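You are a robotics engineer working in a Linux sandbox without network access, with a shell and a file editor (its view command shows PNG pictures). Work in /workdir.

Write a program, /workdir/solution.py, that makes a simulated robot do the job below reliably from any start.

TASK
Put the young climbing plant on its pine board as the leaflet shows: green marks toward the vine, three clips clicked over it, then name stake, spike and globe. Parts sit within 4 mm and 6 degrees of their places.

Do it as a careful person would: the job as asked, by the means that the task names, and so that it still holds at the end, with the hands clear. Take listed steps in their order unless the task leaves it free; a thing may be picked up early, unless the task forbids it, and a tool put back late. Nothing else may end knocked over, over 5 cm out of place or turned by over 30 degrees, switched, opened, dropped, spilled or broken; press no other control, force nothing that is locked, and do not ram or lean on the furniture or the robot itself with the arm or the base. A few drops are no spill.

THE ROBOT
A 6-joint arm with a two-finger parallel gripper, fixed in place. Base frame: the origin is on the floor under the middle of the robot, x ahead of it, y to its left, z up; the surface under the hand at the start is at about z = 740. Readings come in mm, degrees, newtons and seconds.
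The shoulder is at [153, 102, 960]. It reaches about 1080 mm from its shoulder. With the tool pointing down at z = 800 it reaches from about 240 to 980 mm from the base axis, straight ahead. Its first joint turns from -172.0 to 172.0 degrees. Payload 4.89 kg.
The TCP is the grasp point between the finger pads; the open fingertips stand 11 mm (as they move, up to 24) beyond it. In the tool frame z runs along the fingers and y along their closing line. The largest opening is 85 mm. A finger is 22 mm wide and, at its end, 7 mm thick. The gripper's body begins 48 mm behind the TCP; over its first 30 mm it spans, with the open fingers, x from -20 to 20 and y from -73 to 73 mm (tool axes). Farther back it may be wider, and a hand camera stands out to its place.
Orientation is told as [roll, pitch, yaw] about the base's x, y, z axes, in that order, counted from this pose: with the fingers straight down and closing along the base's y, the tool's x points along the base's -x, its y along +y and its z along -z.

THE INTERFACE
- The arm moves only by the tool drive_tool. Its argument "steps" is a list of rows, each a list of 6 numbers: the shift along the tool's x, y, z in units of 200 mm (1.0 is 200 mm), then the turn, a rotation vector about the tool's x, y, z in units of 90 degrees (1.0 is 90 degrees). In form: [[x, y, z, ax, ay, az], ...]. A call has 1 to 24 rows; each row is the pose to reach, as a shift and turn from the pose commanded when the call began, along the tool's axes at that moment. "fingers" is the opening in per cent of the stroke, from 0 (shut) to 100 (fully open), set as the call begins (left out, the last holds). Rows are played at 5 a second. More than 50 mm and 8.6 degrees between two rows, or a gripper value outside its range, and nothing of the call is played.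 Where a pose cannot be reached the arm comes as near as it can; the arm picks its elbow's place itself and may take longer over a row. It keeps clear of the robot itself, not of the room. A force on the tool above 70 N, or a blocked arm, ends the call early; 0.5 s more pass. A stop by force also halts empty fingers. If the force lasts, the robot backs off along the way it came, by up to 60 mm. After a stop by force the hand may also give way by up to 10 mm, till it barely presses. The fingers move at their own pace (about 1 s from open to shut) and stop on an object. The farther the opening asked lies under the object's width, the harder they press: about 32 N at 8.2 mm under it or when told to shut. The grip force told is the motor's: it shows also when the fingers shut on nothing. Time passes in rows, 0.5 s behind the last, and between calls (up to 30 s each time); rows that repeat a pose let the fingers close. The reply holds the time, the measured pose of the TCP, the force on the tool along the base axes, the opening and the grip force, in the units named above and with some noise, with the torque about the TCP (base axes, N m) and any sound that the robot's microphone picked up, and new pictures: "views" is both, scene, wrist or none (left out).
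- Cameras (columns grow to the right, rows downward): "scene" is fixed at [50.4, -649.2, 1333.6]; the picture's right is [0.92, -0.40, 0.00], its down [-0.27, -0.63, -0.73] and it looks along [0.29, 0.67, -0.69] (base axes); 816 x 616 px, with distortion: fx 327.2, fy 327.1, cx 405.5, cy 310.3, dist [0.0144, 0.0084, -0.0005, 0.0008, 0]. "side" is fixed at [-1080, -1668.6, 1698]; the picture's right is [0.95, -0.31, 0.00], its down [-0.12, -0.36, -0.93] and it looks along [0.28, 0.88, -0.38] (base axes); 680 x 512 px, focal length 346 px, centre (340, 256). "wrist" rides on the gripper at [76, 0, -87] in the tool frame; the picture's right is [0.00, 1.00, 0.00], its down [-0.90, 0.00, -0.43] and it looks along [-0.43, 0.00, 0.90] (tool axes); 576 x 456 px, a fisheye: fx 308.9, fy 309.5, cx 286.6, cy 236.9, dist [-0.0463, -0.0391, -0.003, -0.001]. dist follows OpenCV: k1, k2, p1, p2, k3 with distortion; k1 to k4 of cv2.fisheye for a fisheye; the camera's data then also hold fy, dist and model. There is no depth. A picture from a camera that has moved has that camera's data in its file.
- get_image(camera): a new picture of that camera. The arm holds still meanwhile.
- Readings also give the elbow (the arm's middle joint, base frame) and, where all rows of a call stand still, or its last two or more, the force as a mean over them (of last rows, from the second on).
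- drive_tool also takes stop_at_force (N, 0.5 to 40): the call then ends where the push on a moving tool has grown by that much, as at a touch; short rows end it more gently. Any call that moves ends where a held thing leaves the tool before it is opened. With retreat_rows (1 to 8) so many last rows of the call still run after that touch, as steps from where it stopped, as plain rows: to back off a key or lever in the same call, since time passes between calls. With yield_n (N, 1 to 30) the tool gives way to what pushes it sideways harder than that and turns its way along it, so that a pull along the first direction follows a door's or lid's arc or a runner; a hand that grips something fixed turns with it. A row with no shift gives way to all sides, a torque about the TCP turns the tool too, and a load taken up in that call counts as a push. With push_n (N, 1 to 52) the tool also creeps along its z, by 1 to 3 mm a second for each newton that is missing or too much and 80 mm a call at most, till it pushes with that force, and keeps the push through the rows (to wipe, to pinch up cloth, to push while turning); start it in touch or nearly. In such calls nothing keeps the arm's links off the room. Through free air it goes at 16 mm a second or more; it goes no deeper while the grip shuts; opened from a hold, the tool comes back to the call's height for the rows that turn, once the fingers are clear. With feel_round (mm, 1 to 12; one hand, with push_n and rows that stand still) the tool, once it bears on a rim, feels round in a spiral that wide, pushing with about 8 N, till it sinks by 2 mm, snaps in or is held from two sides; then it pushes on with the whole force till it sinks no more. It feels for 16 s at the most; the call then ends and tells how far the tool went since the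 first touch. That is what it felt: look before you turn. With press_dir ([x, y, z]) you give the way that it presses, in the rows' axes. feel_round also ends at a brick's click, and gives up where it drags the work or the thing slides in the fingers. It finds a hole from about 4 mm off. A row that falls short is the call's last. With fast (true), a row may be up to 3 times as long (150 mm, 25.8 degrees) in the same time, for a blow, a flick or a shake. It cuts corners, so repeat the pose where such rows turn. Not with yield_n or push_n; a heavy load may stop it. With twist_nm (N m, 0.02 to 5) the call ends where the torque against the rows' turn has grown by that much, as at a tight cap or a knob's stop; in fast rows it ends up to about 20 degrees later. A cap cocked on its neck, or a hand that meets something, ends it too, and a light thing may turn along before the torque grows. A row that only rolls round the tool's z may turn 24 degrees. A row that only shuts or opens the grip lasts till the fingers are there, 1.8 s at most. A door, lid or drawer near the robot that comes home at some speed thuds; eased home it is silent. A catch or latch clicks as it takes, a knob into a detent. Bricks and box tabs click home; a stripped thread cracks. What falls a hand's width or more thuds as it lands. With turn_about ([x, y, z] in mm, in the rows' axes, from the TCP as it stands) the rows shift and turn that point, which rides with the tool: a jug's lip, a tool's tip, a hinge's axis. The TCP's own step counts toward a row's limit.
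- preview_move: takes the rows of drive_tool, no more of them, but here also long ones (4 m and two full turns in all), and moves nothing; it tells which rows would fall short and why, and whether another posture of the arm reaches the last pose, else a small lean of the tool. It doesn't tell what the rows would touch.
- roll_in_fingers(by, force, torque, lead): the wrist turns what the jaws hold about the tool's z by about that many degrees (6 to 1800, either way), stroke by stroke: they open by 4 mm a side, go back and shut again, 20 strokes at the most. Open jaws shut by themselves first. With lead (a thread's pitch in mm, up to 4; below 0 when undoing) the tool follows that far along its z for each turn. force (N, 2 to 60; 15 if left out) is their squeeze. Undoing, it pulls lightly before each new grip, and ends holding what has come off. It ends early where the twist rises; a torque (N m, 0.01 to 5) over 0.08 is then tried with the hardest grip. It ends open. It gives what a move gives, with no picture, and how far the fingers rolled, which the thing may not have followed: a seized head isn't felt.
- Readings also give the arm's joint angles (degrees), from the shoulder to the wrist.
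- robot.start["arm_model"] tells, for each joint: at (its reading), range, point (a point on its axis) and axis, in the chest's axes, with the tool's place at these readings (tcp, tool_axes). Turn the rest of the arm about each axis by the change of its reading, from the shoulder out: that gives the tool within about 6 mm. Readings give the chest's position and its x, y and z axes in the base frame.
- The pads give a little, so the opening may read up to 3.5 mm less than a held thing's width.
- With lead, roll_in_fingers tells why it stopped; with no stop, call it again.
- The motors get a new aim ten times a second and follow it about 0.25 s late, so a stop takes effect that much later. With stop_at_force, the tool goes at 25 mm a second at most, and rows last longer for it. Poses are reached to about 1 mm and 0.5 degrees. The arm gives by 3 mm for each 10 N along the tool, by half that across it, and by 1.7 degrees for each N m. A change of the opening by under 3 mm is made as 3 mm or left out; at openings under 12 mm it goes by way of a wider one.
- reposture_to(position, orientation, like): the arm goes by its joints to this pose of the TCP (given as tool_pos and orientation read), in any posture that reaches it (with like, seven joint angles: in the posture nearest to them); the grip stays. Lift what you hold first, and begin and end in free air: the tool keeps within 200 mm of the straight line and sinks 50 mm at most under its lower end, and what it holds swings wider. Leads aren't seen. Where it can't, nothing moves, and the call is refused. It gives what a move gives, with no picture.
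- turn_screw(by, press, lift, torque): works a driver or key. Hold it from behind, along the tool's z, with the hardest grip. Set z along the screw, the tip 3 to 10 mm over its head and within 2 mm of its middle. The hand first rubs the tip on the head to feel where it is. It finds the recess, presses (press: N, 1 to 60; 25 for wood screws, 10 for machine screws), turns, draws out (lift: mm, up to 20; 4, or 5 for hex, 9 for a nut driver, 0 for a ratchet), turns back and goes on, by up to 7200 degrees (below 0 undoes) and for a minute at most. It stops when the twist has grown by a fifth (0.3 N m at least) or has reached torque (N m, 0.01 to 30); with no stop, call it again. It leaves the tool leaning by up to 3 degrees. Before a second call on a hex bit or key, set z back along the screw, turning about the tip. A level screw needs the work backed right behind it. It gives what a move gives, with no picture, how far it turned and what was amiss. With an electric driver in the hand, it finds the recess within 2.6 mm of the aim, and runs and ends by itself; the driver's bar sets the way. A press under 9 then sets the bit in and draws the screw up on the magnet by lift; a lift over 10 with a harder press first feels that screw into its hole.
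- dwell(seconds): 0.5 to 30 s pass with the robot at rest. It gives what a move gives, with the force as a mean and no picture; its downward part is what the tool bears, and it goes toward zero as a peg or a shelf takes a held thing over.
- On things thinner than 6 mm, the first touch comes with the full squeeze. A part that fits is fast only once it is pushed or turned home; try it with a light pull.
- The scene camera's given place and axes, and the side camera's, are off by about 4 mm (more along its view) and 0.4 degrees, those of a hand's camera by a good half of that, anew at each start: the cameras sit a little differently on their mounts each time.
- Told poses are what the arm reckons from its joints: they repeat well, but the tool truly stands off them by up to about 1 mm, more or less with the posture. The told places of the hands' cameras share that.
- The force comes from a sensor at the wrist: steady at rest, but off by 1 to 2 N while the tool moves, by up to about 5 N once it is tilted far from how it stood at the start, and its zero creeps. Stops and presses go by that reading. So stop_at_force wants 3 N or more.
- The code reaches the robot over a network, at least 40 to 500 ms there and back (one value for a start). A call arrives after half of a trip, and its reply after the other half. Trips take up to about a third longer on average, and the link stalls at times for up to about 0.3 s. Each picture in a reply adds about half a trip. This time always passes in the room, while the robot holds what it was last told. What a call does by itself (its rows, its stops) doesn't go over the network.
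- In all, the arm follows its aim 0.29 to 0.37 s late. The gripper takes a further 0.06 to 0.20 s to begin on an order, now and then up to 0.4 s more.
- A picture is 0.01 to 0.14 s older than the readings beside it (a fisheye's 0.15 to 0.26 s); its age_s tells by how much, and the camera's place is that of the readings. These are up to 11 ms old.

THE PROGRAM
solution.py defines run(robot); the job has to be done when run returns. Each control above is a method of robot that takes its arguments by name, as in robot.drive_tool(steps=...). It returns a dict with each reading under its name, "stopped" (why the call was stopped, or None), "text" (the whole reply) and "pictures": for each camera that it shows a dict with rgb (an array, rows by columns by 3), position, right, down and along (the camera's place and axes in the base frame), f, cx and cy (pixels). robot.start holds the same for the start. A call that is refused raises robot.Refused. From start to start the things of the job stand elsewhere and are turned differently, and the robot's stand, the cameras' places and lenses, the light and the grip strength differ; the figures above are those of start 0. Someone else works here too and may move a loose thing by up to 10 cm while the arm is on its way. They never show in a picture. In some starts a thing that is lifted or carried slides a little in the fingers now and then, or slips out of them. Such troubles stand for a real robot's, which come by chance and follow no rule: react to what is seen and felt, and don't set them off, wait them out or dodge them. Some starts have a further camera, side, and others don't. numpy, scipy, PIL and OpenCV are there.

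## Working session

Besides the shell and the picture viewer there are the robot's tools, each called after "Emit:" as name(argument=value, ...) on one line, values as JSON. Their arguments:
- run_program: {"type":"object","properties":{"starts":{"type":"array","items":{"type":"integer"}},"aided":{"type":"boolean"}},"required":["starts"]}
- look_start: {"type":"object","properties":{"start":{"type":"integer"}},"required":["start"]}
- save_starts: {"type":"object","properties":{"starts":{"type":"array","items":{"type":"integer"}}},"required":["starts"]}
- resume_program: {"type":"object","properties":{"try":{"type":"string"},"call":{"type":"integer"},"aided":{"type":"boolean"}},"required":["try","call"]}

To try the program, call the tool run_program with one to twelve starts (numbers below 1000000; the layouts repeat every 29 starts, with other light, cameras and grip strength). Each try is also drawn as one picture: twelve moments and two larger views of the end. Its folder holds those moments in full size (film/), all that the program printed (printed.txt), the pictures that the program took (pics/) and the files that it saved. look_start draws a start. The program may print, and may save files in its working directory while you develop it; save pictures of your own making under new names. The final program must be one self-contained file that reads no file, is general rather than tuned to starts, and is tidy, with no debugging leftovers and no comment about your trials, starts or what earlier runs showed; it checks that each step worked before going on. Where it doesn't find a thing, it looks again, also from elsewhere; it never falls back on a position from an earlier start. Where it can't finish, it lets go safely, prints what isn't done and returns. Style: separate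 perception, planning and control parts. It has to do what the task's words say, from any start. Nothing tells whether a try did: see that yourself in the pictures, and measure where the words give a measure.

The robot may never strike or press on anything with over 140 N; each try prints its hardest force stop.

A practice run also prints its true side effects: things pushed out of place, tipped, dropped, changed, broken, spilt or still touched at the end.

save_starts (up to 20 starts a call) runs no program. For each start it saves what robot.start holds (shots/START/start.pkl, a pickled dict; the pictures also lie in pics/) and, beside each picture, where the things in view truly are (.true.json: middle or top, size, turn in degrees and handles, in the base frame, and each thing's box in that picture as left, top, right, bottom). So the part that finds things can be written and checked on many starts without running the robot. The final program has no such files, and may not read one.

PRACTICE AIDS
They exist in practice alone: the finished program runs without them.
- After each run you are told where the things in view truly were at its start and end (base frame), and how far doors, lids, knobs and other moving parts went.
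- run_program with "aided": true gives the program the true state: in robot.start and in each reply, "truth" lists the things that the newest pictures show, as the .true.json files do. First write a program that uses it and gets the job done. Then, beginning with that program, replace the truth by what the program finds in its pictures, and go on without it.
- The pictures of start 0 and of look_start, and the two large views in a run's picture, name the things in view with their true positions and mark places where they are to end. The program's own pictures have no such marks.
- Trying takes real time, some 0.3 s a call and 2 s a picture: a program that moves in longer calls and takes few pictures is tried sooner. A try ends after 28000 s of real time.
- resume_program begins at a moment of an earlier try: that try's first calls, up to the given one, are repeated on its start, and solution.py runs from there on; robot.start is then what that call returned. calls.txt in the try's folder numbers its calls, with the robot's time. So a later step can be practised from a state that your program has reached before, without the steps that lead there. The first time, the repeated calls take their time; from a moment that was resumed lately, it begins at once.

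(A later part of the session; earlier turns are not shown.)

```bash
cd /workdir && ls runs/063_start100/pics | grep png | tail -24 | tr '\n' ' '; python3 - <<'P'
import cv2,numpy as np
ims=[cv2.imread(f'/workdir/runs/063_start100/pics/{k}_wrist.png') for k in (271,273,293,305,318,327)]
print([i.shape if i is not None else None for i in ims])
cv2.imwrite('/workdir/v/a.png',np.vstack([np.hstack(ims[:3]),np.hstack(ims[3:])]))
P
```

```text
319_wrist.png 326_wrist.png 328_wrist.png 337_wrist.png 339_wrist.png 342_wrist.png 349_wrist.png 352_wrist.png 354_wrist.png 356_wrist.png 363_wrist.png 372_wrist.png 375_wrist.png 378_wrist.png 385_wrist.png 387_wrist.png 394_wrist.png 403_wrist.png 405_wrist.png 408_wrist.png 415_wrist.png 417_wrist.png 424_wrist.png 433_wrist.png [None, None, None, None, None, None][ WARN:0@0.016] global loadsave.cpp:275 findDecoder imread_('/workdir/runs/063_start100/pics/271_wrist.png'): can't open/read file: check file path/integrity
[ WARN:0@0.016] global loadsave.cpp:275 findDecoder imread_('/workdir/runs/063_start100/pics/273_wrist.png'): can't open/read file: check file path/integrity
[ WARN:0@0.016] global loadsave.cpp:275 findDecoder imread_('/workdir/runs/063_start100/pics/293_wrist.png'): can't open/read file: check file path/integrity
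[ WARN:0@0.016] global loadsave.cpp:275 findDecoder imread_('/workdir/runs/063_start100/pics/305_wrist.png'): can't open/read file: check file path/integrity
[ WARN:0@0.016] global loadsave.cpp:275 findDecoder imread_('/workdir/runs/063_start100/pics/318_wrist.png'): can't open/read file: check file path/integrity
[ WARN:0@0.016] global loadsave.cpp:275 findDecoder imread_('/workdir/runs/063_start100/pics/327_wrist.png'): can't open/read file: check file path/integrity
Traceback (most recent call last):
  File "<stdin>", line 4, in <module>
cv2.error: OpenCV(4.12.0) :-1: error: (-5:Bad argument) in function 'imwrite'
> Overload resolution failed:
>  - img data type = object is not supported
>  - Expected Ptr<cv::UMat> for argument 'img'
```

View /workdir/v/a.png

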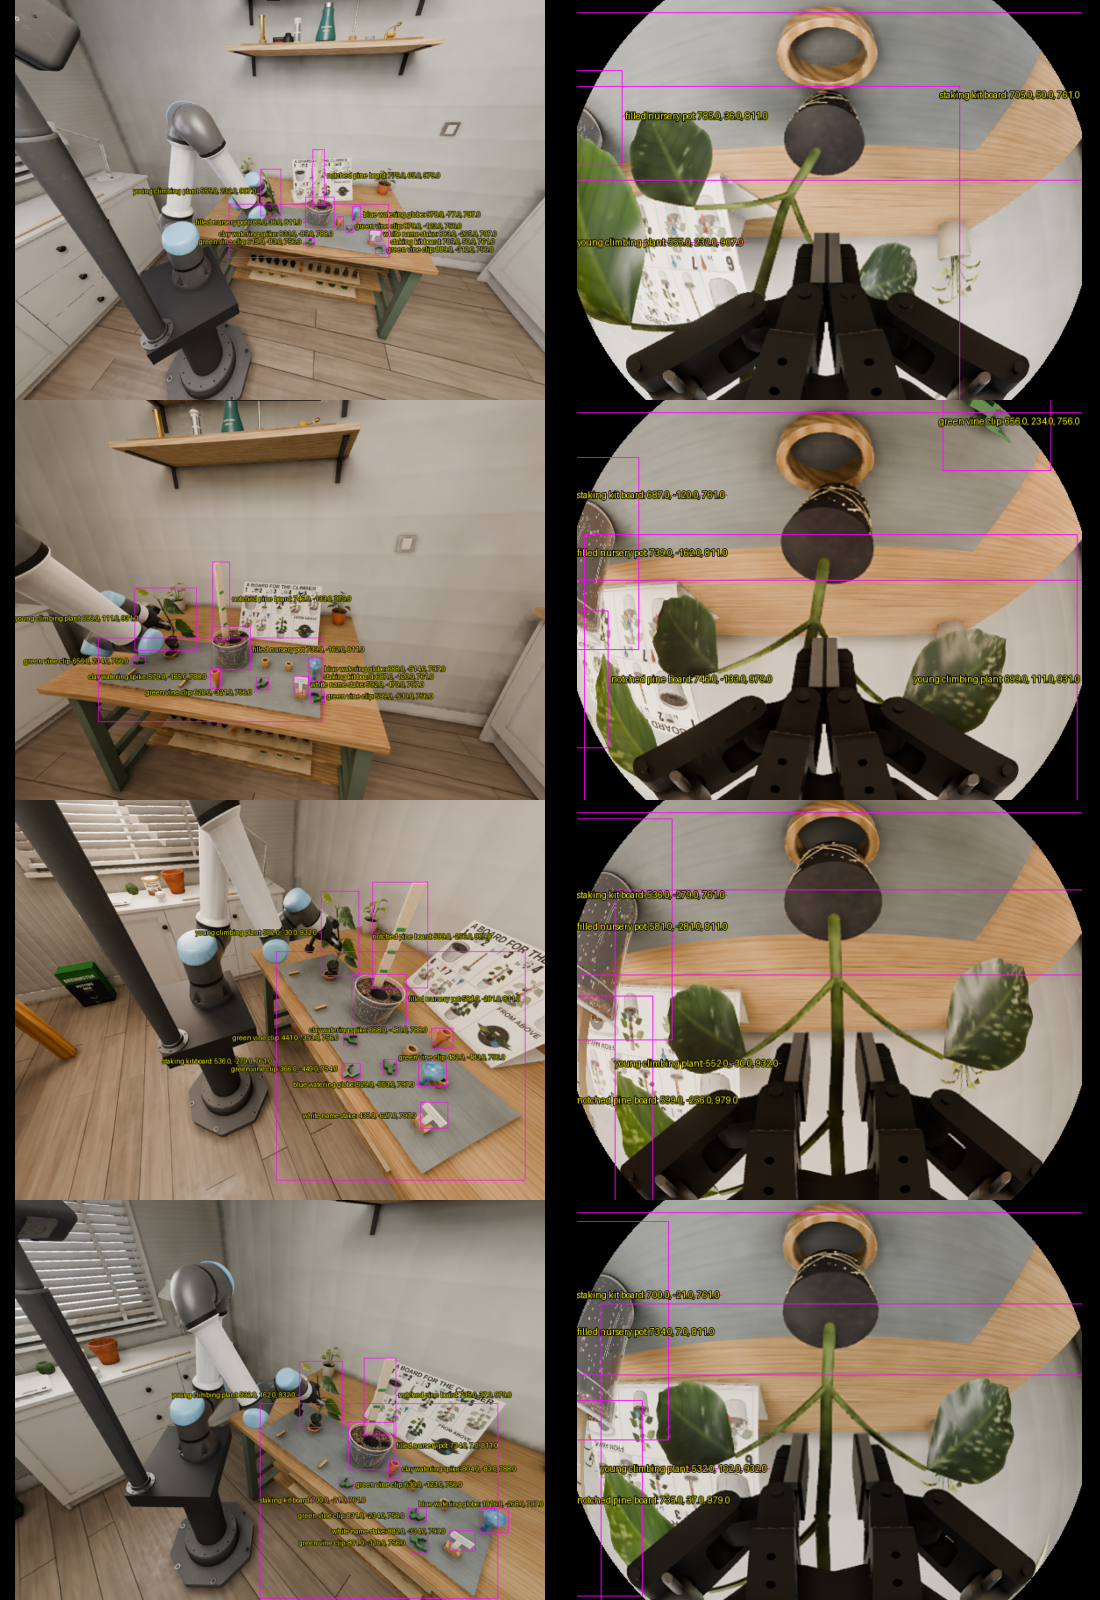

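```bash
cd /workdir && ls runs/063_start100/pics | grep png | tail -36 | tr '\n' ' '; python3 - <<'P'
import cv2,numpy as np
ims=[cv2.imread(f'/workdir/runs/063_start100/pics/{k}_wrist.png') for k in (339,342,349,352,363,378)]
print([i.shape if i is not None else None for i in ims])
cv2.imwrite('/workdir/v/stake1.png',np.vstack([np.hstack(ims[:3]),np.hstack(ims[3:])]))
P
```

```text
250_wrist.png 253_wrist.png 265_wrist.png 269_wrist.png 276_wrist.png 278_wrist.png 282_wrist.png 295_wrist.png 298_wrist.png 301_wrist.png 313_wrist.png 315_wrist.png 319_wrist.png 326_wrist.png 328_wrist.png 337_wrist.png 339_wrist.png 342_wrist.png 349_wrist.png 352_wrist.png 354_wrist.png 356_wrist.png 363_wrist.png 372_wrist.png 375_wrist.png 378_wrist.png 385_wrist.png 387_wrist.png 394_wrist.png 403_wrist.png 405_wrist.png 408_wrist.png 415_wrist.png 417_wrist.png 424_wrist.png 433_wrist.png [(456, 576, 3), (456, 576, 3), (456, 576, 3), (456, 576, 3), (456, 576, 3), (456, 576, 3)]
```

View /workdir/v/stake1.png

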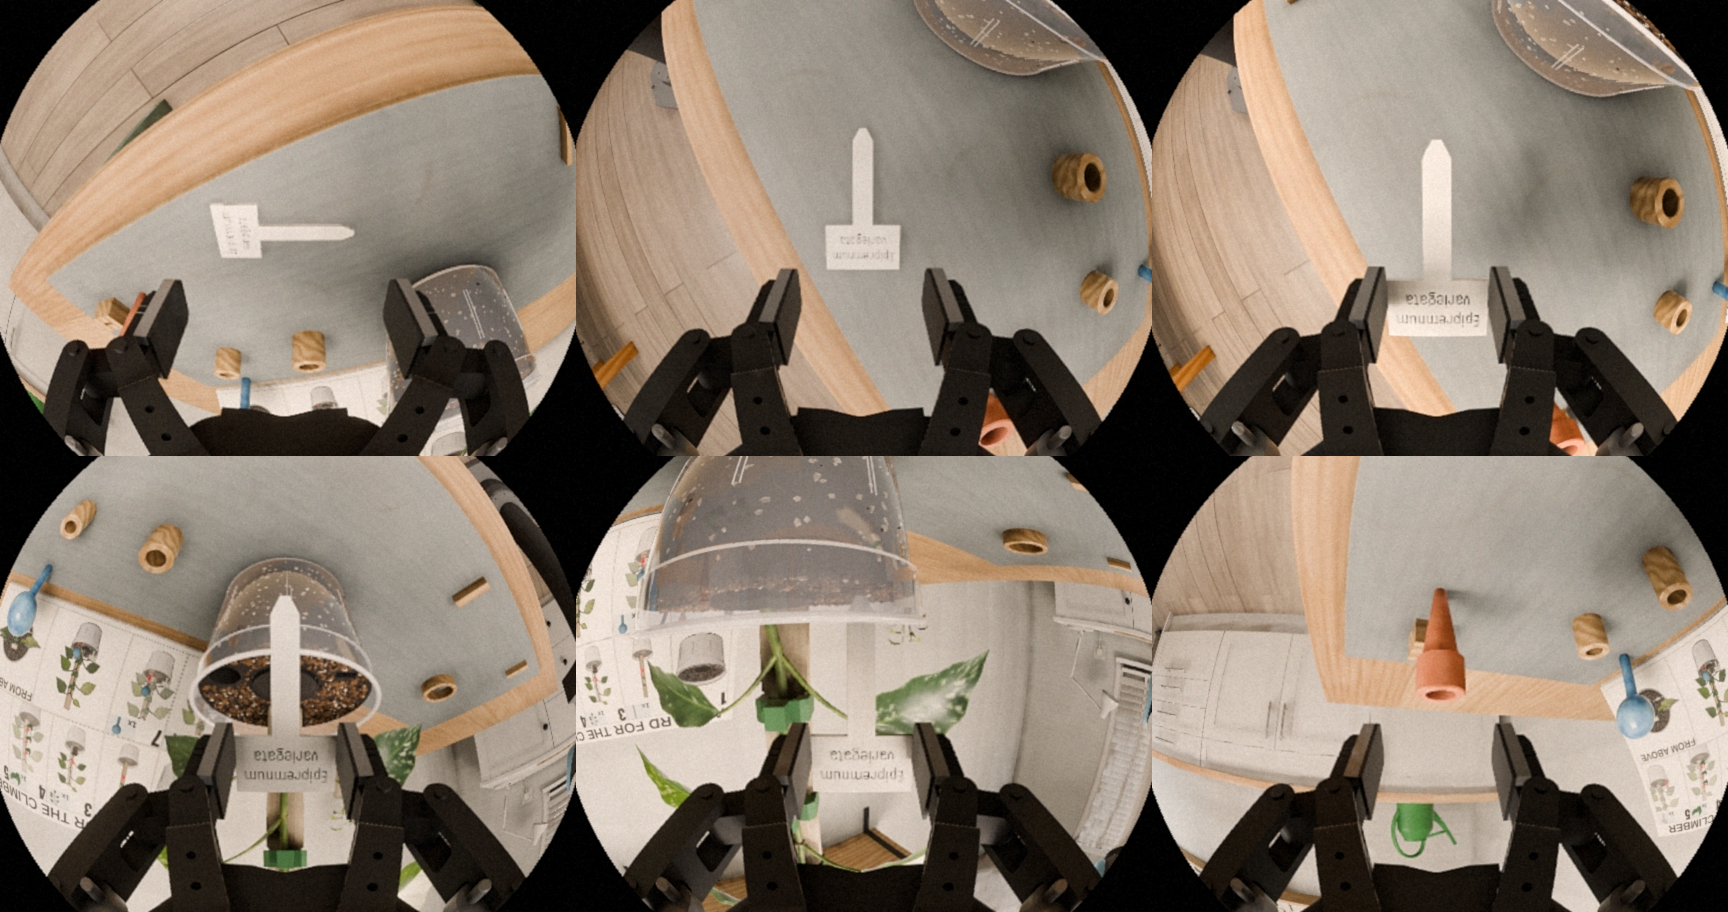

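```bash
cd /workdir && python3 - <<'P'
import cv2,numpy as np,glob
rows=[]
for r in ('101','102','103'):
    fs=sorted(glob.glob(f'/workdir/runs/063_start{r}/pics/*_wrist.png'))
    fs=[f for f in fs]
    print(r,len(fs),[f[-13:-10] for f in fs[-20:]])
    rows.append(np.hstack([cv2.resize(cv2.imread(f),None,fx=.75,fy=.75) for f in fs[-17:-13]]))
cv2.imwrite('/workdir/v/stake2.png',np.vstack(rows))
im=cv2.imread('/workdir/runs/063_start100/pics/319_wrist.png');
P
ls runs/063_start100/film; grep -n "stake" runs/063_start100/calls.txt | head -3; cat shots/0/pics/*scene*.true.json 2>/dev/null | head -c 1500; ls shots/0 shots/0/pics
```

```text
101 90 ['366', '368', '370', '372', '375', '378', '385', '387', '396', '399', '406', '408', '416', '424', '426', '429', '437', '439', '446', '455']
102 78 ['315', '317', '320', '327', '329', '337', '346', '348', '350', '354', '361', '363', '370', '379', '381', '384', '391', '393', '401', '410']
103 74 ['286', '299', '301', '305', '312', '314', '321', '331', '333', '336', '344', '347', '354', '363', '365', '368', '375', '377', '385', '394']
00_0s.png
01_45s.png
02_82s.png
03_111s.png
04_156s.png
05_202s.png
06_283s.png
07_356s.png
08_445s.png
09_559s.png
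10_774s.png
11_884s.png
{"time_s": 0.0, "things": [{"name": "filled nursery pot", "centre": [581.0, -280.0, 811.0], "size": [154.0, 154.0, 125.0], "yaw": -91.0, "tilt": 0, "foot_top_z": [749.0, 874.0], "box": [518, 268, 601, 347]}, {"name": "notched pine board", "centre": [431.0, -66.0, 767.0], "size": [30.0, 400.0, 12.0], "yaw": -1.0, "tilt": 0, "foot_top_z": [761.0, 773.0], "box": [414, 247, 491, 341]}, {"name": "young climbing plant", "centre": [580.0, -30.0, 918.0], "size": [256.0, 68.0, 338.0], "yaw": -91.0, "tilt": 0, "foot_top_z": [749.0, 1087.0], "box": [473, 141, 543, 273]}, {"name": "white name stake", "centre": [435.0, -627.0, 797.0], "size": [46.0, 2.0, 88.0], "yaw": -91.0, "tilt": 3, "foot_top_z": [753.0, 841.0], "box": [624, 464, 666, 505]}, {"name": "clay watering spike", "centre": [668.0, -480.0, 788.0], "size": [30.0, 29.0, 78.0], "yaw": 149.0, "tilt": 0, "foot_top_z": [749.0, 827.0], "box": [641, 351, 674, 382]}, {"name": "blue watering globe", "centre": [529.0, -553.0, 797.0], "size": [48.0, 48.0, 96.0], "yaw": -31.0, "tilt": 0, "foot_top_z": [749.0, 845.0], "box": [621, 402, 664, 441]}, {"name": "green vine clip", "centre": [478.0, -397.0, 756.0], "size": [33.0, 14.0, 42.0], "yaw": -158.0, "tilt": 90, "foot_top_z": [749.0, 763.0], "box": [532, 369, 558, 390]}, {"name": "green vine clip", "centre": [482.0, -483.0, 756.0], "size": [33.0, 14.0, 42.0], "yaw": -44.0, "tilt": 90, "foot_top_z": [749.0, 763.0], "box": [566, 399, 587, 424]}, {"name": "green vine clip", "centre": [366.0, -shots/0:
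pics
start.pkl

shots/0/pics:
000_scene.json
000_scene.png
000_scene.true.json
000_side.json
000_side.png
000_side.true.json
000_wrist.json
000_wrist.png
000_wrist.true.json
```

View /workdir/v/stake2.png

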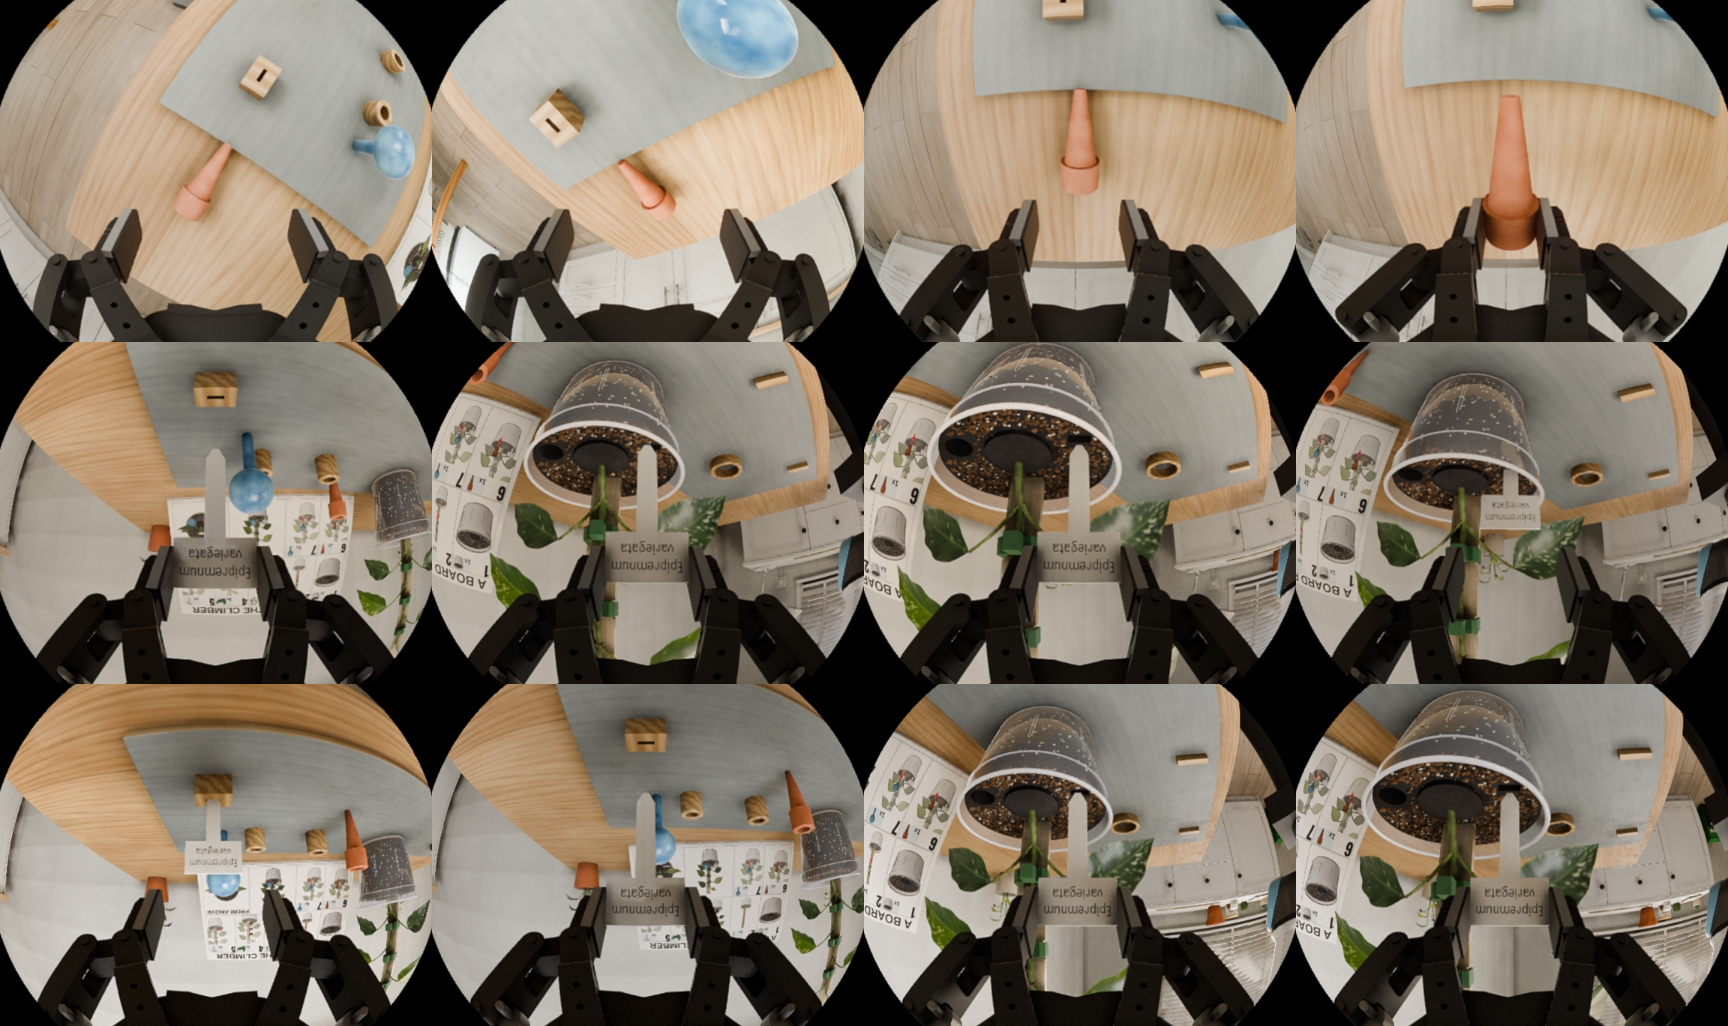

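```bash
cd /workdir; cat dev/d1.py dev/vt.py dev/slip.py dev/mkdrop.py dev/dropruns.txt dev/log.py; for r in 059_start1 060_start7 061_start0 062_start23; do echo $r; ls runs/$r/pics | grep png | tail -5; tail -5 runs/$r/printed.txt | cut -c1-250; done
```

```text
def gc(j):
    tell(j,'after',True); raise SystemExit
Job.get_clear_of_dropped=gc
_r3=run
def run(robot):
    try: _r3(robot)
    except SystemExit: pass
import sys,glob,json,time; sys.path.insert(0,'/workdir/dev')
from lib import *
np.set_printoptions(precision=2,suppress=True,linewidth=170)
def loadv(f,lens):
    d=pickle.load(open(f,'rb'))
    tool=Pose(d['tool_pos'],Rotation.from_euler('xyz',d['orientation'],degrees=True).as_matrix()@TOOL_DOWN)
    v=View(d,lens,tool,d['grip']); v.truth=d.get('truth'); v.raw=d['rgb']; v.name=f.split('/')[-1]; return v
def start_truth(n): return true_poses(json.load(open(f'/workdir/shots/{n}/pics/000_scene.true.json'))['things'])
def setcast(lens,views,M):
    P=M(box_points((-140,-400,0),(140,400,0.01),20))[None]; t=[]
    for v in views:
        px=v.project(P); ok=v.read(v.open_area,px)>0.9; t.append(np.log(v.read(v.rgb,px)[ok]+14))
    t=np.vstack(t); lens.cast=np.median(t-t.mean(1,keepdims=True),axis=0)
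def draw(v,shape,pose,screens=(),size=300,pad=15):
    m=Matches(v,shape,pose,list(screens),2)
    if not m.count: return np.zeros((size,size,3),np.uint8)
    lo,hi=m.pixels.min(0),m.pixels.max(0); c=(lo+hi)/2; s=size/(max(hi-lo)+2*pad)
    A=np.array([[s,0,size/2-s*c[0]],[0,s,size/2-s*c[1]]]); im=cv2.warpAffine(np.ascontiguousarray(v.raw[:,:,::-1]),A,(size,size),flags=cv2.INTER_CUBIC)
    ok=((np.abs(m.offsets)<1.2)*m.merits).max(1)>0.15
    for p,o,cr in zip(m.pixels,ok,m.creases): cv2.circle(im,tuple(np.round((p@A[:,:2].T+A[:,2])*16).astype(int)),16,((0,255,255) if cr else (255,255,0)) if o else (0,0,255),-1,cv2.LINE_AA,4)
    cv2.putText(im,f'{v.name[:-4]} {m.share():.2f}',(2,12),0,0.42,(255,0,255),1); return im
def sheet(ims,cols,out='/workdir/v/a.png'):
    while len(ims)%cols: ims.append(np.zeros_like(ims[0]))
    cv2.imwrite(out,np.vstack([np.hstack(ims[i:i+cols]) for i in range(0,len(ims),cols)]))
def delta(A,B): D=A.inverse()@B; return np.r_[D.p,vec_of(D.R)]
def resid(views,shape,pose,screens=()):
    R={}
    for v in views:
        m=Matches(v,shape,pose,list(screens),3)
        if not m.count: continue
        g,t=m.pull(np.zeros(m.count),1.0); sc=np.linalg.norm(pose(m.points)-v.pose.p,axis=1)/309
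        for k in set(m.materials):
            r=(m.materials==k)&(t>0.5)&~m.creases; R.setdefault(k,[]).extend((g*sc)[r])
    return {str(k):(round(float(np.median(v)),2),round(float(np.std(v)),2)) for k,v in R.items() if len(v)}
def run_lens(n):
    x,c=pickle.load(open('/workdir/dev/mounts.pkl','rb'))[n]; l=Lens(); l.mount=Pose(x[:3],rot_vec(x[3:])); l.cast=c; return l
def why(pl,pose,opening,ignore=()):
    q=pl.kin.joints(pose)
    if q is None:
        k=copy.copy(pl.kin); k.LOW=np.full(6,-999); k.HIGH=np.full(6,999); q=k.joints(pose); return f'kin {None if q is None else q.round(0)}'
    o=copy.copy(pl); out={}
    o.things={'x':Blob([(9e3,0,0)],1)}; out['base']=o.room(pose,opening,ignore); o.mat=None; o.floor=749.01; out['self']=o.room(pose,opening,ignore); o.mat=pl.mat; o.floor=pl.floor
    for n,t in pl.things.items():
        o.things={n:t}; r=o.room(pose,opening,ignore)
        if r<out['base']-1e-6: out[n]=r
    return ' '.join(f'{k}:{v:.0f}' for k,v in out.items() if v<15)
def up(x): return None if x is None else Pose(*x)
class Run:
    def __init__(s,name):
        s.dir=sorted(glob.glob(f'/workdir/runs/{name}*'))[0]; s.meta=pickle.load(open(s.dir+'/meta.pkl','rb')); s.n=int(s.dir.split('start')[-1]); s.keys=[k for k in s.meta if isinstance(k,int)]
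        st=s.meta[s.keys[-1]]['state']; s.lens=Lens(up(st['mount'])); s.lens.cast=st['cast']; s.first=s.keys[0]
        have=sorted(int(f.split('/')[-1].split('_')[0]) for f in glob.glob(s.dir+'/pics/*_wrist.png')); s.file=dict(zip(s.keys,have[-len(s.keys):]))
    def view(s,k):
        m=s.meta[k]; f=f'{s.dir}/pics/{s.file[k]:03d}_wrist'; d=json.load(open(f+'.json')); d['rgb']=cv2.imread(f+'.png')[:,:,::-1].copy()
        tool=Pose(m['tool_pos'],Rotation.from_euler('xyz',m['orientation'],degrees=True).as_matrix()@TOOL_DOWN)
        v=View(d,s.lens,tool,m['grip']); v.truth=m['truth']; v.raw=d['rgb']; v.name=f'{k}.pkl'; v.where=m['where']; return v
    def scene(s,k):
        st=s.meta[k]['state'] if isinstance(k,int) else s.meta['step '+k]; c=Scene(); c.mat=up(st['mat']); c.leaflet=up(st.get('leaflet')); c.poses={k:up(v) for k,v in st['poses'].items()}; c.potted=list(st['potted']); c.held=st['held']; c.hold=up(st['hold']); return c
    def after(s,k): return s.scene(min(x for x in s.keys if x>k))
KEY={'pot':('nursery',(0,0,62.5)),'board':('pine',(0,0,200)),'plant':('climbing',(8,0,169)),'stake':('name',(0,0,44)),'spike':('spike',(0,0,39)),'globe':('globe',(0,0,48)),'clip':('clip',(0,0,0))}
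def terr(name,pose,truth):
    k,c=KEY[kind_of(name)]; c=pose(c); T=[t for t in truth or [] if k in t['name']]
    if not T: return None
    t=min(T,key=lambda t:np.linalg.norm(c-t['centre'])); return c-t['centre']
def overlay(v,things,scale=1.5):
    im=cv2.resize(np.ascontiguousarray(v.raw[:,:,::-1]),None,fx=scale,fy=scale,interpolation=cv2.INTER_CUBIC)
    for i,(shape,pose) in enumerate(things):
        m=Matches(v,shape,pose,[t for j,t in enumerate(things) if j!=i],2)
        if not m.count: continue
        ok=((np.abs(m.offsets)<1.2)*m.merits).max(1)>0.15
        for p,o in zip(m.pixels,ok): cv2.circle(im,tuple(np.round(((p+.5)*scale-.5)*16).astype(int)),18,(255,255,0) if o else (0,0,255),-1,cv2.LINE_AA,4)
    cv2.putText(im,v.name[:-4],(2,14),0,0.5,(255,0,255),1); return im
_seat=Job.seat
def seat(s,name):
    if not getattr(D,'slipped',0):
        D.slipped=1; s.scene.poses.setdefault(name,Pose()); s.scene.lifted(name,GRASPS[kind_of(name)][0].pose.inverse(),False); s.arm.aim=s.arm.pose; raise Dropped('replayed')
    _seat(s,name)
Job.seat=seat
# mkdrop.py extra.py [lines]: logging build that resumes right after the plant has left the fingers, for any of the runs below
import sys,pickle,base64,glob
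RUNS=open('/workdir/dev/dropruns.txt').read().split()
s=''.join(open(f).read() for f in sorted(glob.glob('/workdir/src/*.py')))+open('/workdir/dev/log.py').read()
S=[pickle.load(open(f'/workdir/runs/{r}/meta.pkl','rb'))['step plant'] for r in RUNS]
s+=f'STATES={base64.b64encode(pickle.dumps(S))!r}\n'+'''
_run2=run
def run(robot):
    global STATE
    st=min(pickle.loads(base64.b64decode(STATES)),key=lambda st:flat(st['poses']['plant'][0]-robot.start['tool_pos'])); STATE=base64.b64encode(pickle.dumps(st)); _run2(robot)
ORDER=['plant']
def tell(j,tag,wrist=False):
    if wrist: j.arm.picture()
    j.arm.picture('scene'); M=j.scene.mat
    for t in j.arm.reply.get('truth') or []:
        if 'climb' in t['name']: L('TRUTH',tag,'centre-ring',M.local(t['centre'])-(31,251,0),'tilt',t['tilt'],'yaw',round(wrap(t['yaw']+90-M.yaw)),'tcp',M.local(j.arm.pose.p)-(31,251,0))
'''+open('/workdir/dev/slip.py').read()+open(f'/workdir/dev/{sys.argv[1]}.py').read()+'\n'+'\n'.join(sys.argv[2:])+'\n'
open('/workdir/solution.py','w').write(s)
034_start1 040_start7 058_start0 058_start21 058_start23 058_start24

# ---------------------------------------------------------------- development logging
import pickle, sys, time, base64, traceback
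np.set_printoptions(precision=1, suppress=True, linewidth=200)
class D: calls=0; truth=None; meta={}; job=None; t=0; fmax=0
KEY={'pot':('nursery',(0,0,62.5)),'board':('pine',(0,0,200)),'plant':('climbing',(8,0,169)),'stake':('name',(0,0,44)),'spike':('spike',(0,0,39)),'globe':('globe',(0,0,48)),'clip':('clip',(0,0,0))}
def err(name,pose):
    k,c=KEY[kind_of(name)]; c=pose(c); T=[t for t in D.truth or [] if k in t['name']]
    if not T: return f'at{c.round(0)}'
    t=min(T,key=lambda t:np.linalg.norm(c-t['centre'])); e=c-t['centre']; kind=kind_of(name)
    yaw=wrap(pose.yaw-90-t['yaw']); tl=pose.tilt
    if kind=='board' and pose.tilt>45: yaw=wrap(bearing(pose.R[:,2])-90-t['yaw'])
    if kind in('board','clip'): tl=90-tl
    return f'e{e} y{(yaw+90)%180-90 if kind not in ROUND else 0:.1f} t{tl:.0f}/{t["tilt"]}'
def where(n=4,skip=2):
    f=sys._getframe(skip); out=[]
    while f:
        if f.f_code.co_name not in('w','<genexpr>','attempt','work','run','_run','play','picture','look','<module>') and 'solution' in f.f_code.co_filename: out.append(f.f_code.co_name)
        f=f.f_back
    return '<'.join(out[:n])
def L(*a): print(f'[{D.calls} {D.t:.0f}s]',*a,flush=True)
class Spy:
    def __init__(s,r): s.r=r; s.start=r.start; s.Refused=r.Refused
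    def __getattr__(s,name):
        def w(**k):
            r=getattr(s.r,name)(**k); D.calls+=1; D.t=r.get('time_s',D.t)
            if name=='get_image' and k['camera']=='scene': L('SCENE',[(t['centre'],t['tilt']) for t in r.get('truth') or [] if 'climb' in t['name']])
            elif name=='get_image':
                D.truth=r.get('truth'); j=D.job; rep={**j.arm.reply,**r}
                D.meta[D.calls]=dict(tool_pos=rep['tool_pos'],orientation=rep['orientation'],grip=rep['grip_width'],truth=D.truth,where=where(),state=state(j))
                pickle.dump(D.meta,open('meta.pkl','wb'))
            else:
                heard=[l for l in r['text'].splitlines() if l.startswith('heard')]; F=np.array(r['force'])
                if r['stopped'] or heard or 'stop_at_force' in k or ('fingers' in k and len(k.get('steps',()))==4) or np.linalg.norm(F-D.f0)>3.5:
                    L(' move',where(3),'F',F,'w',r['grip_width'],'g',r['grasp_force'],'p',r['tool_pos'],(r['stopped'] or '')[:70 if 'as much as' in (r['stopped'] or '') else 400],*heard)
                D.f0=F
            return r
        return w
D.f0=np.zeros(3)
def pk(P): return None if P is None else (P.p,P.R)
def up(x): return None if x is None else Pose(*x)
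def state(j):
    s=j.scene; return dict(mat=pk(s.mat),leaflet=pk(s.leaflet),poses={k:pk(v) for k,v in s.poses.items()},potted=list(s.potted),held=s.held,hold=pk(s.hold),mount=pk(j.lens.mount),cast=j.lens.cast,done=list(j.done),hub=j.planner.kin.hub,aim=pk(j.arm.aim),hw=j.arm.empty_under,tab=(s.by_tab,pk(s.level_hold)),calls=D.calls)
def spy(cls,name,report):
    old=getattr(cls,name)
    def w(s,*a,**k):
        r=old(s,*a,**k); report(s,r,*a,**k); return r
    setattr(cls,name,w)
_fit=fit_shape
def fit_shape(*a,**k):
    r=_fit(*a,**k); D.best=max(getattr(D,'best',(0,0)),(round(r.shares[-1],2),int(r.counts[-1]))); return r
def last():
    b=getattr(D,'best',0); D.best=(0,0); return f'{b[0]}/{b[1]}' if b else ''
spy(Scene,'track',lambda s,r,name,*a,**k:L('track',name,'ok' if r else 'NO',last(),err(name,s.poses[name]),where(2,3)))
spy(Scene,'find',lambda s,r,name,*a,**k:L('find',name,'ok' if r else 'NO',last(),err(name,s.poses[name]) if r else '',where(2,3)))
spy(Scene,'find_fallen',lambda s,r,name,*a,**k:L('FALLEN',name,'ok' if r else 'NO',last(),f'{s.shares[name]:.2f} '+err(name,s.poses[name])+f' up{s.poses[name].R[2].round(2).tolist()}' if r else '',where(2,3)))
def _weighed(s,r,v):
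    d=D.hold.inverse()@s.hold; L('weigh',s.held,last(),err(s.held,v.tool@s.hold),'d',np.r_[d.p,vec_of(d.R)],where(2,3))
spy(Scene,'weigh',_weighed)
spy(Scene,'lifted',lambda s,r,n,h,t:setattr(D,'hold',h))
spy(Job,'sits',lambda s,r,name,*a:L('SITS',name,r,np.array(misfit(name,s.scene.poses)) if name in s.scene.poses else ''))
spy(Job,'find_bench',lambda s,r:L('mount',s.lens.mount.p,vec_of(s.lens.mount.R).round(2).tolist(),'leaflet',s.scene.leaflet and s.scene.mat.local(s.scene.leaflet.p),'mat',s.scene.mat.p,round(s.scene.mat.yaw,1)))
_pick=Handler.pick
def pick(s,name,views,options):
    st,g,r=options[0]; G=GRASPS[kind_of(name)]; L('PICK',name,G.index(g) if g in G else f's{SHIFTING_GRASPS[kind_of(name)].index(g)}' if g in SHIFTING_GRASPS.get(kind_of(name),[]) else f'sr{last_resort_grasps(kind_of(name)).index(g)}',f'tilt {st.tilt:.0f} room {r:.0f}'); r=_pick(s,name,views,options); r or L('PICK FAILED'); return r
Handler.pick=pick
_attempt=Job.attempt
def attempt(s,label,*a):
    if label in s.done or ORDER and label not in ['look','pot']+ORDER: return
    D.meta['step '+label]=state(s); L('=====',label,f'cpu {time.process_time():.0f}')
    try: _attempt(s,label,*a)
    except Trouble:
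        if not GOON or label in ('look','pot','board'): raise
        L('STEP FAILED',label); s.stand_clear()
Job.attempt=attempt
_init=Job.__init__
def init(s,robot):
    st=STATE and pickle.loads(base64.b64decode(STATE))
    if st: robot.start={**robot.start,'chest position':st['hub'],'arm_model':{'point':[np.zeros(3)]},'pictures':{'wrist':dict(position=Z,right=X,down=Y,along=Z)}}
    _init(s,robot); D.job=s
    if st:
        c=s.scene; c.mat=up(st['mat']); c.leaflet=up(st.get('leaflet')); c.poses={k:up(v) for k,v in st['poses'].items()}; c.potted=st['potted']; c.shares={k:1.0 for k in PARTS}; c.held=st['held']; c.hold=D.hold=up(st['hold']); c.by_tab,c.level_hold=st.get('tab',(0,None))[0],up(st.get('tab',(0,None))[1])
        s.lens.mount=up(st['mount']); s.lens.cast=st['cast']; s.done=st['done']; s.arm.aim=up(st['aim']); s.arm.empty_under=st['hw']; D.calls=st['calls']
Job.__init__=init
_run=run
def run(robot):
    try: _run(Spy(robot))
    except Exception: traceback.print_exc(file=sys.stdout)
    pickle.dump(D.meta,open('meta.pkl','wb')); L('END',f'cpu {time.process_time():.0f}'); print(' '*1900)
STATE=None; GOON=False; ORDER=None; DROPS={}
_play=Arm.play
_lma=leaves_move_along
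def leaves_move_along(*a):
    r=_lma(*a); L('HANGS',r); return r
def play(s,poses,step=49.0,**k):
    k['step']=step
    j=D.job; name=j.scene.held; caller=sys._getframe(1).f_code.co_name; above=sys._getframe(2).f_code.co_name
    spec=DROPS.get(name) and DROPS[name][0]
    if spec=='r': spec=DROPS[name][0]=float(np.random.default_rng(int(abs(s.robot.start['tool_pos'][0])*10)+PARTS.index(name)).choice([0,0,.2,.4,.6,.8,1]))
    if spec is not None and spec!=[] and s.empty_under is not None and (spec==0 and (caller,above)==('line','pick') or spec>0 and (caller,above)==('travel','seat')):
        DROPS[name].pop(0); n=len(poses) if spec==0 else max(1,round(spec*len(poses))); _play(s,poses[:n],**k); L('FORCED DROP',name,s.aim.p)
        e,s.empty_under=s.empty_under,None; _play(s,[s.aim]*3,fingers=min(100,(s.opening+16)/.85)); s.empty_under=None; raise Dropped('forced')
    return _play(s,poses,**k)
Arm.play=play

059_start1
  File "solution.py", line 2751, in w
    r=old(s,*a,**k); report(s,r,*a,**k); return r
TypeError: Scene.lifted() missing 1 required positional argument: 'by_tab'
[70 0s] END cpu 10
                                                                                                                                                                                                                                                          
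060_start7
  File "solution.py", line 2751, in w
    r=old(s,*a,**k); report(s,r,*a,**k); return r
TypeError: Scene.lifted() missing 1 required positional argument: 'by_tab'
[107 0s] END cpu 9
                                                                                                                                                                                                                                                          
061_start0
  File "solution.py", line 2751, in w
    r=old(s,*a,**k); report(s,r,*a,**k); return r
TypeError: Scene.lifted() missing 1 required positional argument: 'by_tab'
[111 0s] END cpu 6
                                                                                                                                                                                                                                                          
062_start23
  File "solution.py", line 2751, in w
    r=old(s,*a,**k); report(s,r,*a,**k); return r
TypeError: Scene.lifted() missing 1 required positional argument: 'by_tab'
[93 0s] END cpu 3
                                                                                                                                                                                                                                                          ls: cannot access 'runs/059_start1/pics': No such file or directory
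ls: cannot access 'runs/060_start7/pics': No such file or directory
ls: cannot access 'runs/061_start0/pics': No such file or directory
ls: cannot access 'runs/062_start23/pics': No such file or directory
```

```bash
cd /workdir && python3 dev/mkdrop.py d1 && tail -30 solution.py | cut -c1-200 | tail -22
```

```text
    st=min(pickle.loads(base64.b64decode(STATES)),key=lambda st:flat(st['poses']['plant'][0]-robot.start['tool_pos'])); STATE=base64.b64encode(pickle.dumps(st)); _run2(robot)
ORDER=['plant']
def tell(j,tag,wrist=False):
    if wrist: j.arm.picture()
    j.arm.picture('scene'); M=j.scene.mat
    for t in j.arm.reply.get('truth') or []:
        if 'climb' in t['name']: L('TRUTH',tag,'centre-ring',M.local(t['centre'])-(31,251,0),'tilt',t['tilt'],'yaw',round(wrap(t['yaw']+90-M.yaw)),'tcp',M.local(j.arm.pose.p)-(31,251,0))
_seat=Job.seat
def seat(s,name):
    if not getattr(D,'slipped',0):
        D.slipped=1; s.scene.poses.setdefault(name,Pose()); s.scene.lifted(name,GRASPS[kind_of(name)][0].pose.inverse(),False); s.arm.aim=s.arm.pose; raise Dropped('replayed')
    _seat(s,name)
Job.seat=seat
def gc(j):
    tell(j,'after',True); raise SystemExit
Job.get_clear_of_dropped=gc
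_r3=run
def run(robot):
    try: _r3(robot)
    except SystemExit: pass
```

Emit:
resume_program(try="034_start1", call=81, aided=true)

```text
start 1: the program ran to its end; ended at 192 s after 2 calls; force stops 0; side effects: cl plant is still touched; picture: runs/064_start1/film.png
truly, at the start (base frame, mm): filled nursery pot middle [784.0, 34.0, 811.0], turned 38.0 degrees; notched pine board middle [480.0, 125.0, 767.0], turned 44.0 degrees; young climbing plant middle [559.0, 256.0, 918.0], turned -46.0 degrees; white name stake middle [883.0, -265.0, 797.0], turned -46.0 degrees; clay watering spike middle [833.0, -85.0, 788.0], turned -22.0 degrees; blue watering globe middle [978.0, -77.0, 797.0], turned -19.0 degrees; green vine clip middle [619.0, -83.0, 756.0], turned -108.0 degrees; green vine clip middle [889.0, -312.0, 756.0], turned 103.0 degrees; green vine clip middle [879.0, -123.0, 756.0], turned -48.0 degrees; staking kit board middle [705.0, 50.0, 761.0], turned -46.0 degrees
truly, at the end (base frame, mm): filled nursery pot middle [785.0, 36.0, 811.0], turned 11.0 degrees; notched pine board middle [779.0, 65.0, 979.0], turned 10.0 degrees; young climbing plant middle [558.0, 222.0, 905.0], turned -88.0 degrees; white name stake middle [883.0, -265.0, 797.0], turned -46.0 degrees; clay watering spike middle [833.0, -85.0, 788.0], turned -22.0 degrees; blue watering globe middle [978.0, -77.0, 797.0], turned -19.0 degrees; green vine clip middle [619.0, -83.0, 756.0], turned -108.0 degrees; green vine clip middle [889.0, -312.0, 756.0], turned 103.0 degrees; green vine clip middle [879.0, -123.0, 756.0], turned -48.0 degrees; staking kit board middle [705.0, 50.0, 761.0], turned -46.0 degrees
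[70 0s] ===== plant cpu 3
plant: replayed
[72 0s] SCENE [([556.0, 224.0, 905.0], 32)]
[72 0s] TRUTH after centre-ring [-15.9 -21.2 156. ] tilt 32 yaw -43 tcp [  8.2  -0.6 143. ]
```

Emit:
resume_program(try="040_start7", call=118, aided=true)

```text
start 7: the program ran to its end; ended at 250 s after 2 calls; force stops 0; side effects: cl plant is still touched; picture: runs/065_start7/film.png
truly, at the start (base frame, mm): filled nursery pot middle [740.0, -162.0, 811.0], turned -19.0 degrees; notched pine board middle [578.0, 91.0, 767.0], turned 0.0 degrees; young climbing plant middle [727.0, 130.0, 918.0], turned -90.0 degrees; white name stake middle [593.0, -470.0, 797.0], turned -90.0 degrees; clay watering spike middle [579.0, -165.0, 788.0], turned 159.0 degrees; blue watering globe middle [688.0, -514.0, 797.0], turned 46.0 degrees; green vine clip middle [599.0, -530.0, 756.0], turned 22.0 degrees; green vine clip middle [621.0, -386.0, 756.0], turned -77.0 degrees; green vine clip middle [579.0, -336.0, 756.0], turned -170.0 degrees; staking kit board middle [687.0, -120.0, 761.0], turned -90.0 degrees
truly, at the end (base frame, mm): filled nursery pot middle [739.0, -162.0, 811.0], turned -14.0 degrees; notched pine board middle [746.0, -133.0, 979.0], turned -14.0 degrees; young climbing plant middle [698.0, 112.0, 931.0], turned -98.0 degrees; white name stake middle [592.0, -470.0, 797.0], turned -90.0 degrees; clay watering spike middle [579.0, -165.0, 788.0], turned 159.0 degrees; blue watering globe middle [688.0, -514.0, 797.0], turned 46.0 degrees; green vine clip middle [599.0, -530.0, 756.0], turned 22.0 degrees; green vine clip middle [656.0, 234.0, 756.0], turned -10.0 degrees; green vine clip middle [620.0, -321.0, 756.0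], turned -117.0 degrees; staking kit board middle [687.0, -120.0, 761.0], turned -90.0 degrees; label middle [779.0, 280.0, 500.0], turned -90.0 degrees; trellis kit board middle [885.0, -110.0, 583.0], turned -90.0 degrees
[107 0s] ===== plant cpu 4
plant: replayed
[109 0s] SCENE [([698.0, 112.0, 931.0], 25)]
[109 0s] TRUTH after centre-ring [-18.6 -17.5 182. ] tilt 25 yaw -7 tcp [  9.   -0.2 145. ]
```

Emit:
resume_program(try="058_start0", call=121, aided=true)

```text
start 0: the program ran to its end; ended at 260 s after 2 calls; force stops 0; side effects: cl plant is still touched; picture: runs/066_start0/film.png
truly, at the start (base frame, mm): filled nursery pot middle [581.0, -280.0, 811.0], turned -91.0 degrees; notched pine board middle [431.0, -66.0, 767.0], turned -1.0 degrees; young climbing plant middle [580.0, -30.0, 918.0], turned -91.0 degrees; white name stake middle [435.0, -627.0, 797.0], turned -91.0 degrees; clay watering spike middle [668.0, -480.0, 788.0], turned 149.0 degrees; blue watering globe middle [529.0, -553.0, 797.0], turned -31.0 degrees; green vine clip middle [478.0, -397.0, 756.0], turned -158.0 degrees; green vine clip middle [482.0, -483.0, 756.0], turned -44.0 degrees; green vine clip middle [366.0, -449.0, 754.0], turned -92.0 degrees; staking kit board middle [536.0, -279.0, 761.0], turned -91.0 degrees; staking leaflet middle [905.0, -414.0, 873.0], turned -104.0 degrees
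truly, at the end (base frame, mm): filled nursery pot middle [581.0, -281.0, 811.0], turned -33.0 degrees; notched pine board middle [599.0, -256.0, 979.0], turned -33.0 degrees; young climbing plant middle [552.0, -30.0, 932.0], turned -89.0 degrees; white name stake middle [435.0, -627.0, 797.0], turned -91.0 degrees; clay watering spike middle [668.0, -480.0, 788.0], turned 149.0 degrees; blue watering globe middle [529.0, -553.0, 797.0], turned -31.0 degrees; green vine clip middle [441.0, -353.0, 756.0], turned -129.0 degrees; green vine clip middle [482.0, -483.0, 756.0], turned -44.0 degrees; green vine clip middle [366.0, -449.0, 754.0], turned -92.0 degrees; staking kit board middle [536.0, -279.0, 761.0], turned -91.0 degrees; label middle [629.0, 130.0, 500.0], turned -90.0 degrees
[111 0s] ===== plant cpu 4
plant: replayed
[113 0s] SCENE [([552.0, -30.0, 932.0], 16)]
[113 0s] TRUTH after centre-ring [-21.  -2. 183.] tilt 16 yaw 2 tcp [  6.1  -2.7 156.6]
```

Emit:
resume_program(try="058_start21", call=103, aided=true)

```text
start 21: the program ran to its end; ended at 241 s after 2 calls; force stops 0; side effects: none; picture: runs/067_start21/film.png
truly, at the start (base frame, mm): filled nursery pot middle [828.0, -85.0, 811.0], turned -45.0 degrees; notched pine board middle [570.0, -45.0, 767.0], turned 45.0 degrees; young climbing plant middle [647.0, 88.0, 918.0], turned -45.0 degrees; white name stake middle [977.0, -430.0, 797.0], turned -45.0 degrees; clay watering spike middle [919.0, -228.0, 788.0], turned 32.0 degrees; blue watering globe middle [1004.0, -341.0, 797.0], turned 119.0 degrees; green vine clip middle [956.0, -123.0, 756.0], turned -144.0 degrees; green vine clip middle [932.0, -457.0, 756.0], turned -17.0 degrees;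 green vine clip middle [845.0, -243.0, 756.0], turned 144.0 degrees; staking kit board middle [796.0, -117.0, 761.0], turned -45.0 degrees
truly, at the end (base frame, mm): filled nursery pot middle [830.0, -84.0, 811.0], turned -12.0 degrees; notched pine board middle [839.0, -55.0, 979.0], turned -12.0 degrees; young climbing plant middle [792.0, 278.0, 771.0], turned -40.0 degrees; white name stake middle [977.0, -430.0, 797.0], turned -45.0 degrees; clay watering spike middle [919.0, -228.0, 788.0], turned 32.0 degrees; blue watering globe middle [1004.0, -341.0, 797.0], turned 119.0 degrees; green vine clip middle [912.0, -324.0, 756.0], turned -79.0 degrees; green vine clip middle [932.0, -457.0, 756.0], turned -17.0 degrees; green vine clip middle [781.0, -236.0, 756.0], turned -77.0 degrees; staking kit board middle [796.0, -117.0, 761.0], turned -45.0 degrees; label middle [565.0, 254.0, 500.0], turned -45.0 degrees
truly, parts that move: mailer right front ear turns from 90 (shut) to 0 (open) degrees: -0 at the start, -0 to -0 on the way, -0 at the end; mailer right inner wall turns from 90 (shut) to 0 (open) degrees: 0 at the start, 0 to 0 on the way, 0 at the end; mailer right outer wall turns from 90 (shut) to 0 (open) degrees: -0 at the start, -0 to -0 on the way, -0 at the end; mailer front wall turns from 90 (shut) to 0 (open) degrees: 0 at the start, 0 to 0 on the way, 0 at the end; mailer left front ear turns from 90 (shut) to 0 (open) degrees: -0 at the start, -0 to -0 on the way, -0 at the end; mailer left inner wall turns from 90 (shut) to 0 (open) degrees: 0 at the start, 0 to 0 on the way, 0 at the end; mailer left outer wall turns from 90 (shut) to 0 (open) degrees: -0 at the start, -0 to -0 on the way, -0 at the end
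[91 0s] ===== plant cpu 4
plant: replayed
[93 0s] SCENE [([792.0, 278.0, 771.0], 89)]
[93 0s] TRUTH after centre-ring [244.2  30.3  22. ] tilt 89 yaw 5 tcp [  7.1  -2.6 155.6]
```

Emit:
resume_program(try="058_start23", call=103, aided=true)

```text
start 23: the program ran to its end; ended at 225 s after 2 calls; force stops 0; side effects: cl plant is still touched; picture: runs/068_start23/film.png
truly, at the start (base frame, mm): filled nursery pot middle [732.0, 11.0, 811.0], turned -45.0 degrees; notched pine board middle [474.0, 49.0, 767.0], turned 45.0 degrees; young climbing plant middle [550.0, 182.0, 918.0], turned -45.0 degrees; white name stake middle [882.0, -334.0, 797.0], turned -45.0 degrees; clay watering spike middle [804.0, -83.0, 788.0], turned -58.0 degrees; blue watering globe middle [1016.0, -268.0, 797.0], turned -52.0 degrees; green vine clip middle [831.0, -234.0, 756.0], turned -68.0 degrees; green vine clip middle [630.0, -123.0, 756.0], turned -66.0 degrees; green vine clip middle [801.0, -316.0, 756.0], turned -116.0 degrees
truly, at the end (base frame, mm): filled nursery pot middle [734.0, 7.0, 811.0], turned 0.0 degrees; notched pine board middle [735.0, 37.0, 979.0], turned 0.0 degrees; young climbing plant middle [532.0, 162.0, 932.0], turned -48.0 degrees; white name stake middle [882.0, -334.0, 797.0], turned -45.0 degrees; clay watering spike middle [804.0, -83.0, 788.0], turned -58.0 degrees; blue watering globe middle [1016.0, -268.0, 797.0], turned -52.0 degrees; green vine clip middle [831.0, -234.0, 756.0], turned -68.0 degrees; green vine clip middle [630.0, -123.0, 756.0], turned -66.0 degrees; green vine clip middle [801.0, -316.0, 756.0], turned -116.0 degrees; staking kit board middle [700.0, -21.0, 761.0], turned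 -45.0 degrees
[93 0s] ===== plant cpu 5
plant: replayed
[95 0s] SCENE [([532.0, 162.0, 932.0], 17)]
[95 0s] TRUTH after centre-ring [-17.4  -0.8 183. ] tilt 17 yaw -3 tcp [ 10.5   0.4 154.6]
```

Emit:
resume_program(try="058_start24", call=81, aided=true)

```text
start 24: the program ran to its end; ended at 189 s after 2 calls; force stops 0; side effects: cl plant is still touched; picture: runs/069_start24/film.png
truly, at the start (base frame, mm): filled nursery pot middle [714.0, -43.0, 811.0], turned 140.0 degrees; notched pine board middle [433.0, -6.0, 767.0], turned 47.0 degrees; young climbing plant middle [506.0, 129.0, 918.0], turned -43.0 degrees; white name stake middle [852.0, -378.0, 797.0], turned -43.0 degrees; clay watering spike middle [782.0, -402.0, 788.0], turned -88.0 degrees; blue watering globe middle [862.0, -225.0, 797.0], turned -31.0 degrees; green vine clip middle [803.0, -141.0, 756.0], turned 19.0 degrees; green vine clip middle [876.0, -433.0, 756.0], turned 174.0 degrees; green vine clip middle [648.0, -268.0, 756.0], turned -67.0 degrees
truly, at the end (base frame, mm): filled nursery pot middle [710.0, -40.0, 811.0], turned 26.0 degrees; notched pine board middle [697.0, -12.0, 979.0], turned 26.0 degrees; young climbing plant middle [488.0, 107.0, 932.0], turned -47.0 degrees; white name stake middle [852.0, -378.0, 797.0], turned -43.0 degrees; clay watering spike middle [782.0, -402.0, 788.0], turned -88.0 degrees; blue watering globe middle [862.0, -225.0, 797.0], turned -31.0 degrees; green vine clip middle [758.0, -251.0, 756.0], turned -108.0 degrees; green vine clip middle [876.0, -433.0, 756.0], turned 174.0 degrees; green vine clip middle [648.0, -268.0, 756.0], turned -67.0 degrees; staking kit board middle [661.0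, -70.0, 761.0], turned -43.0 degrees
[69 0s] ===== plant cpu 5
plant: replayed
[71 0s] SCENE [([488.0, 107.0, 932.0], 16)]
[71 0s] TRUTH after centre-ring [-21.7  -8.3 183. ] tilt 16 yaw -3 tcp [  6.1  -5.3 155.9]
```

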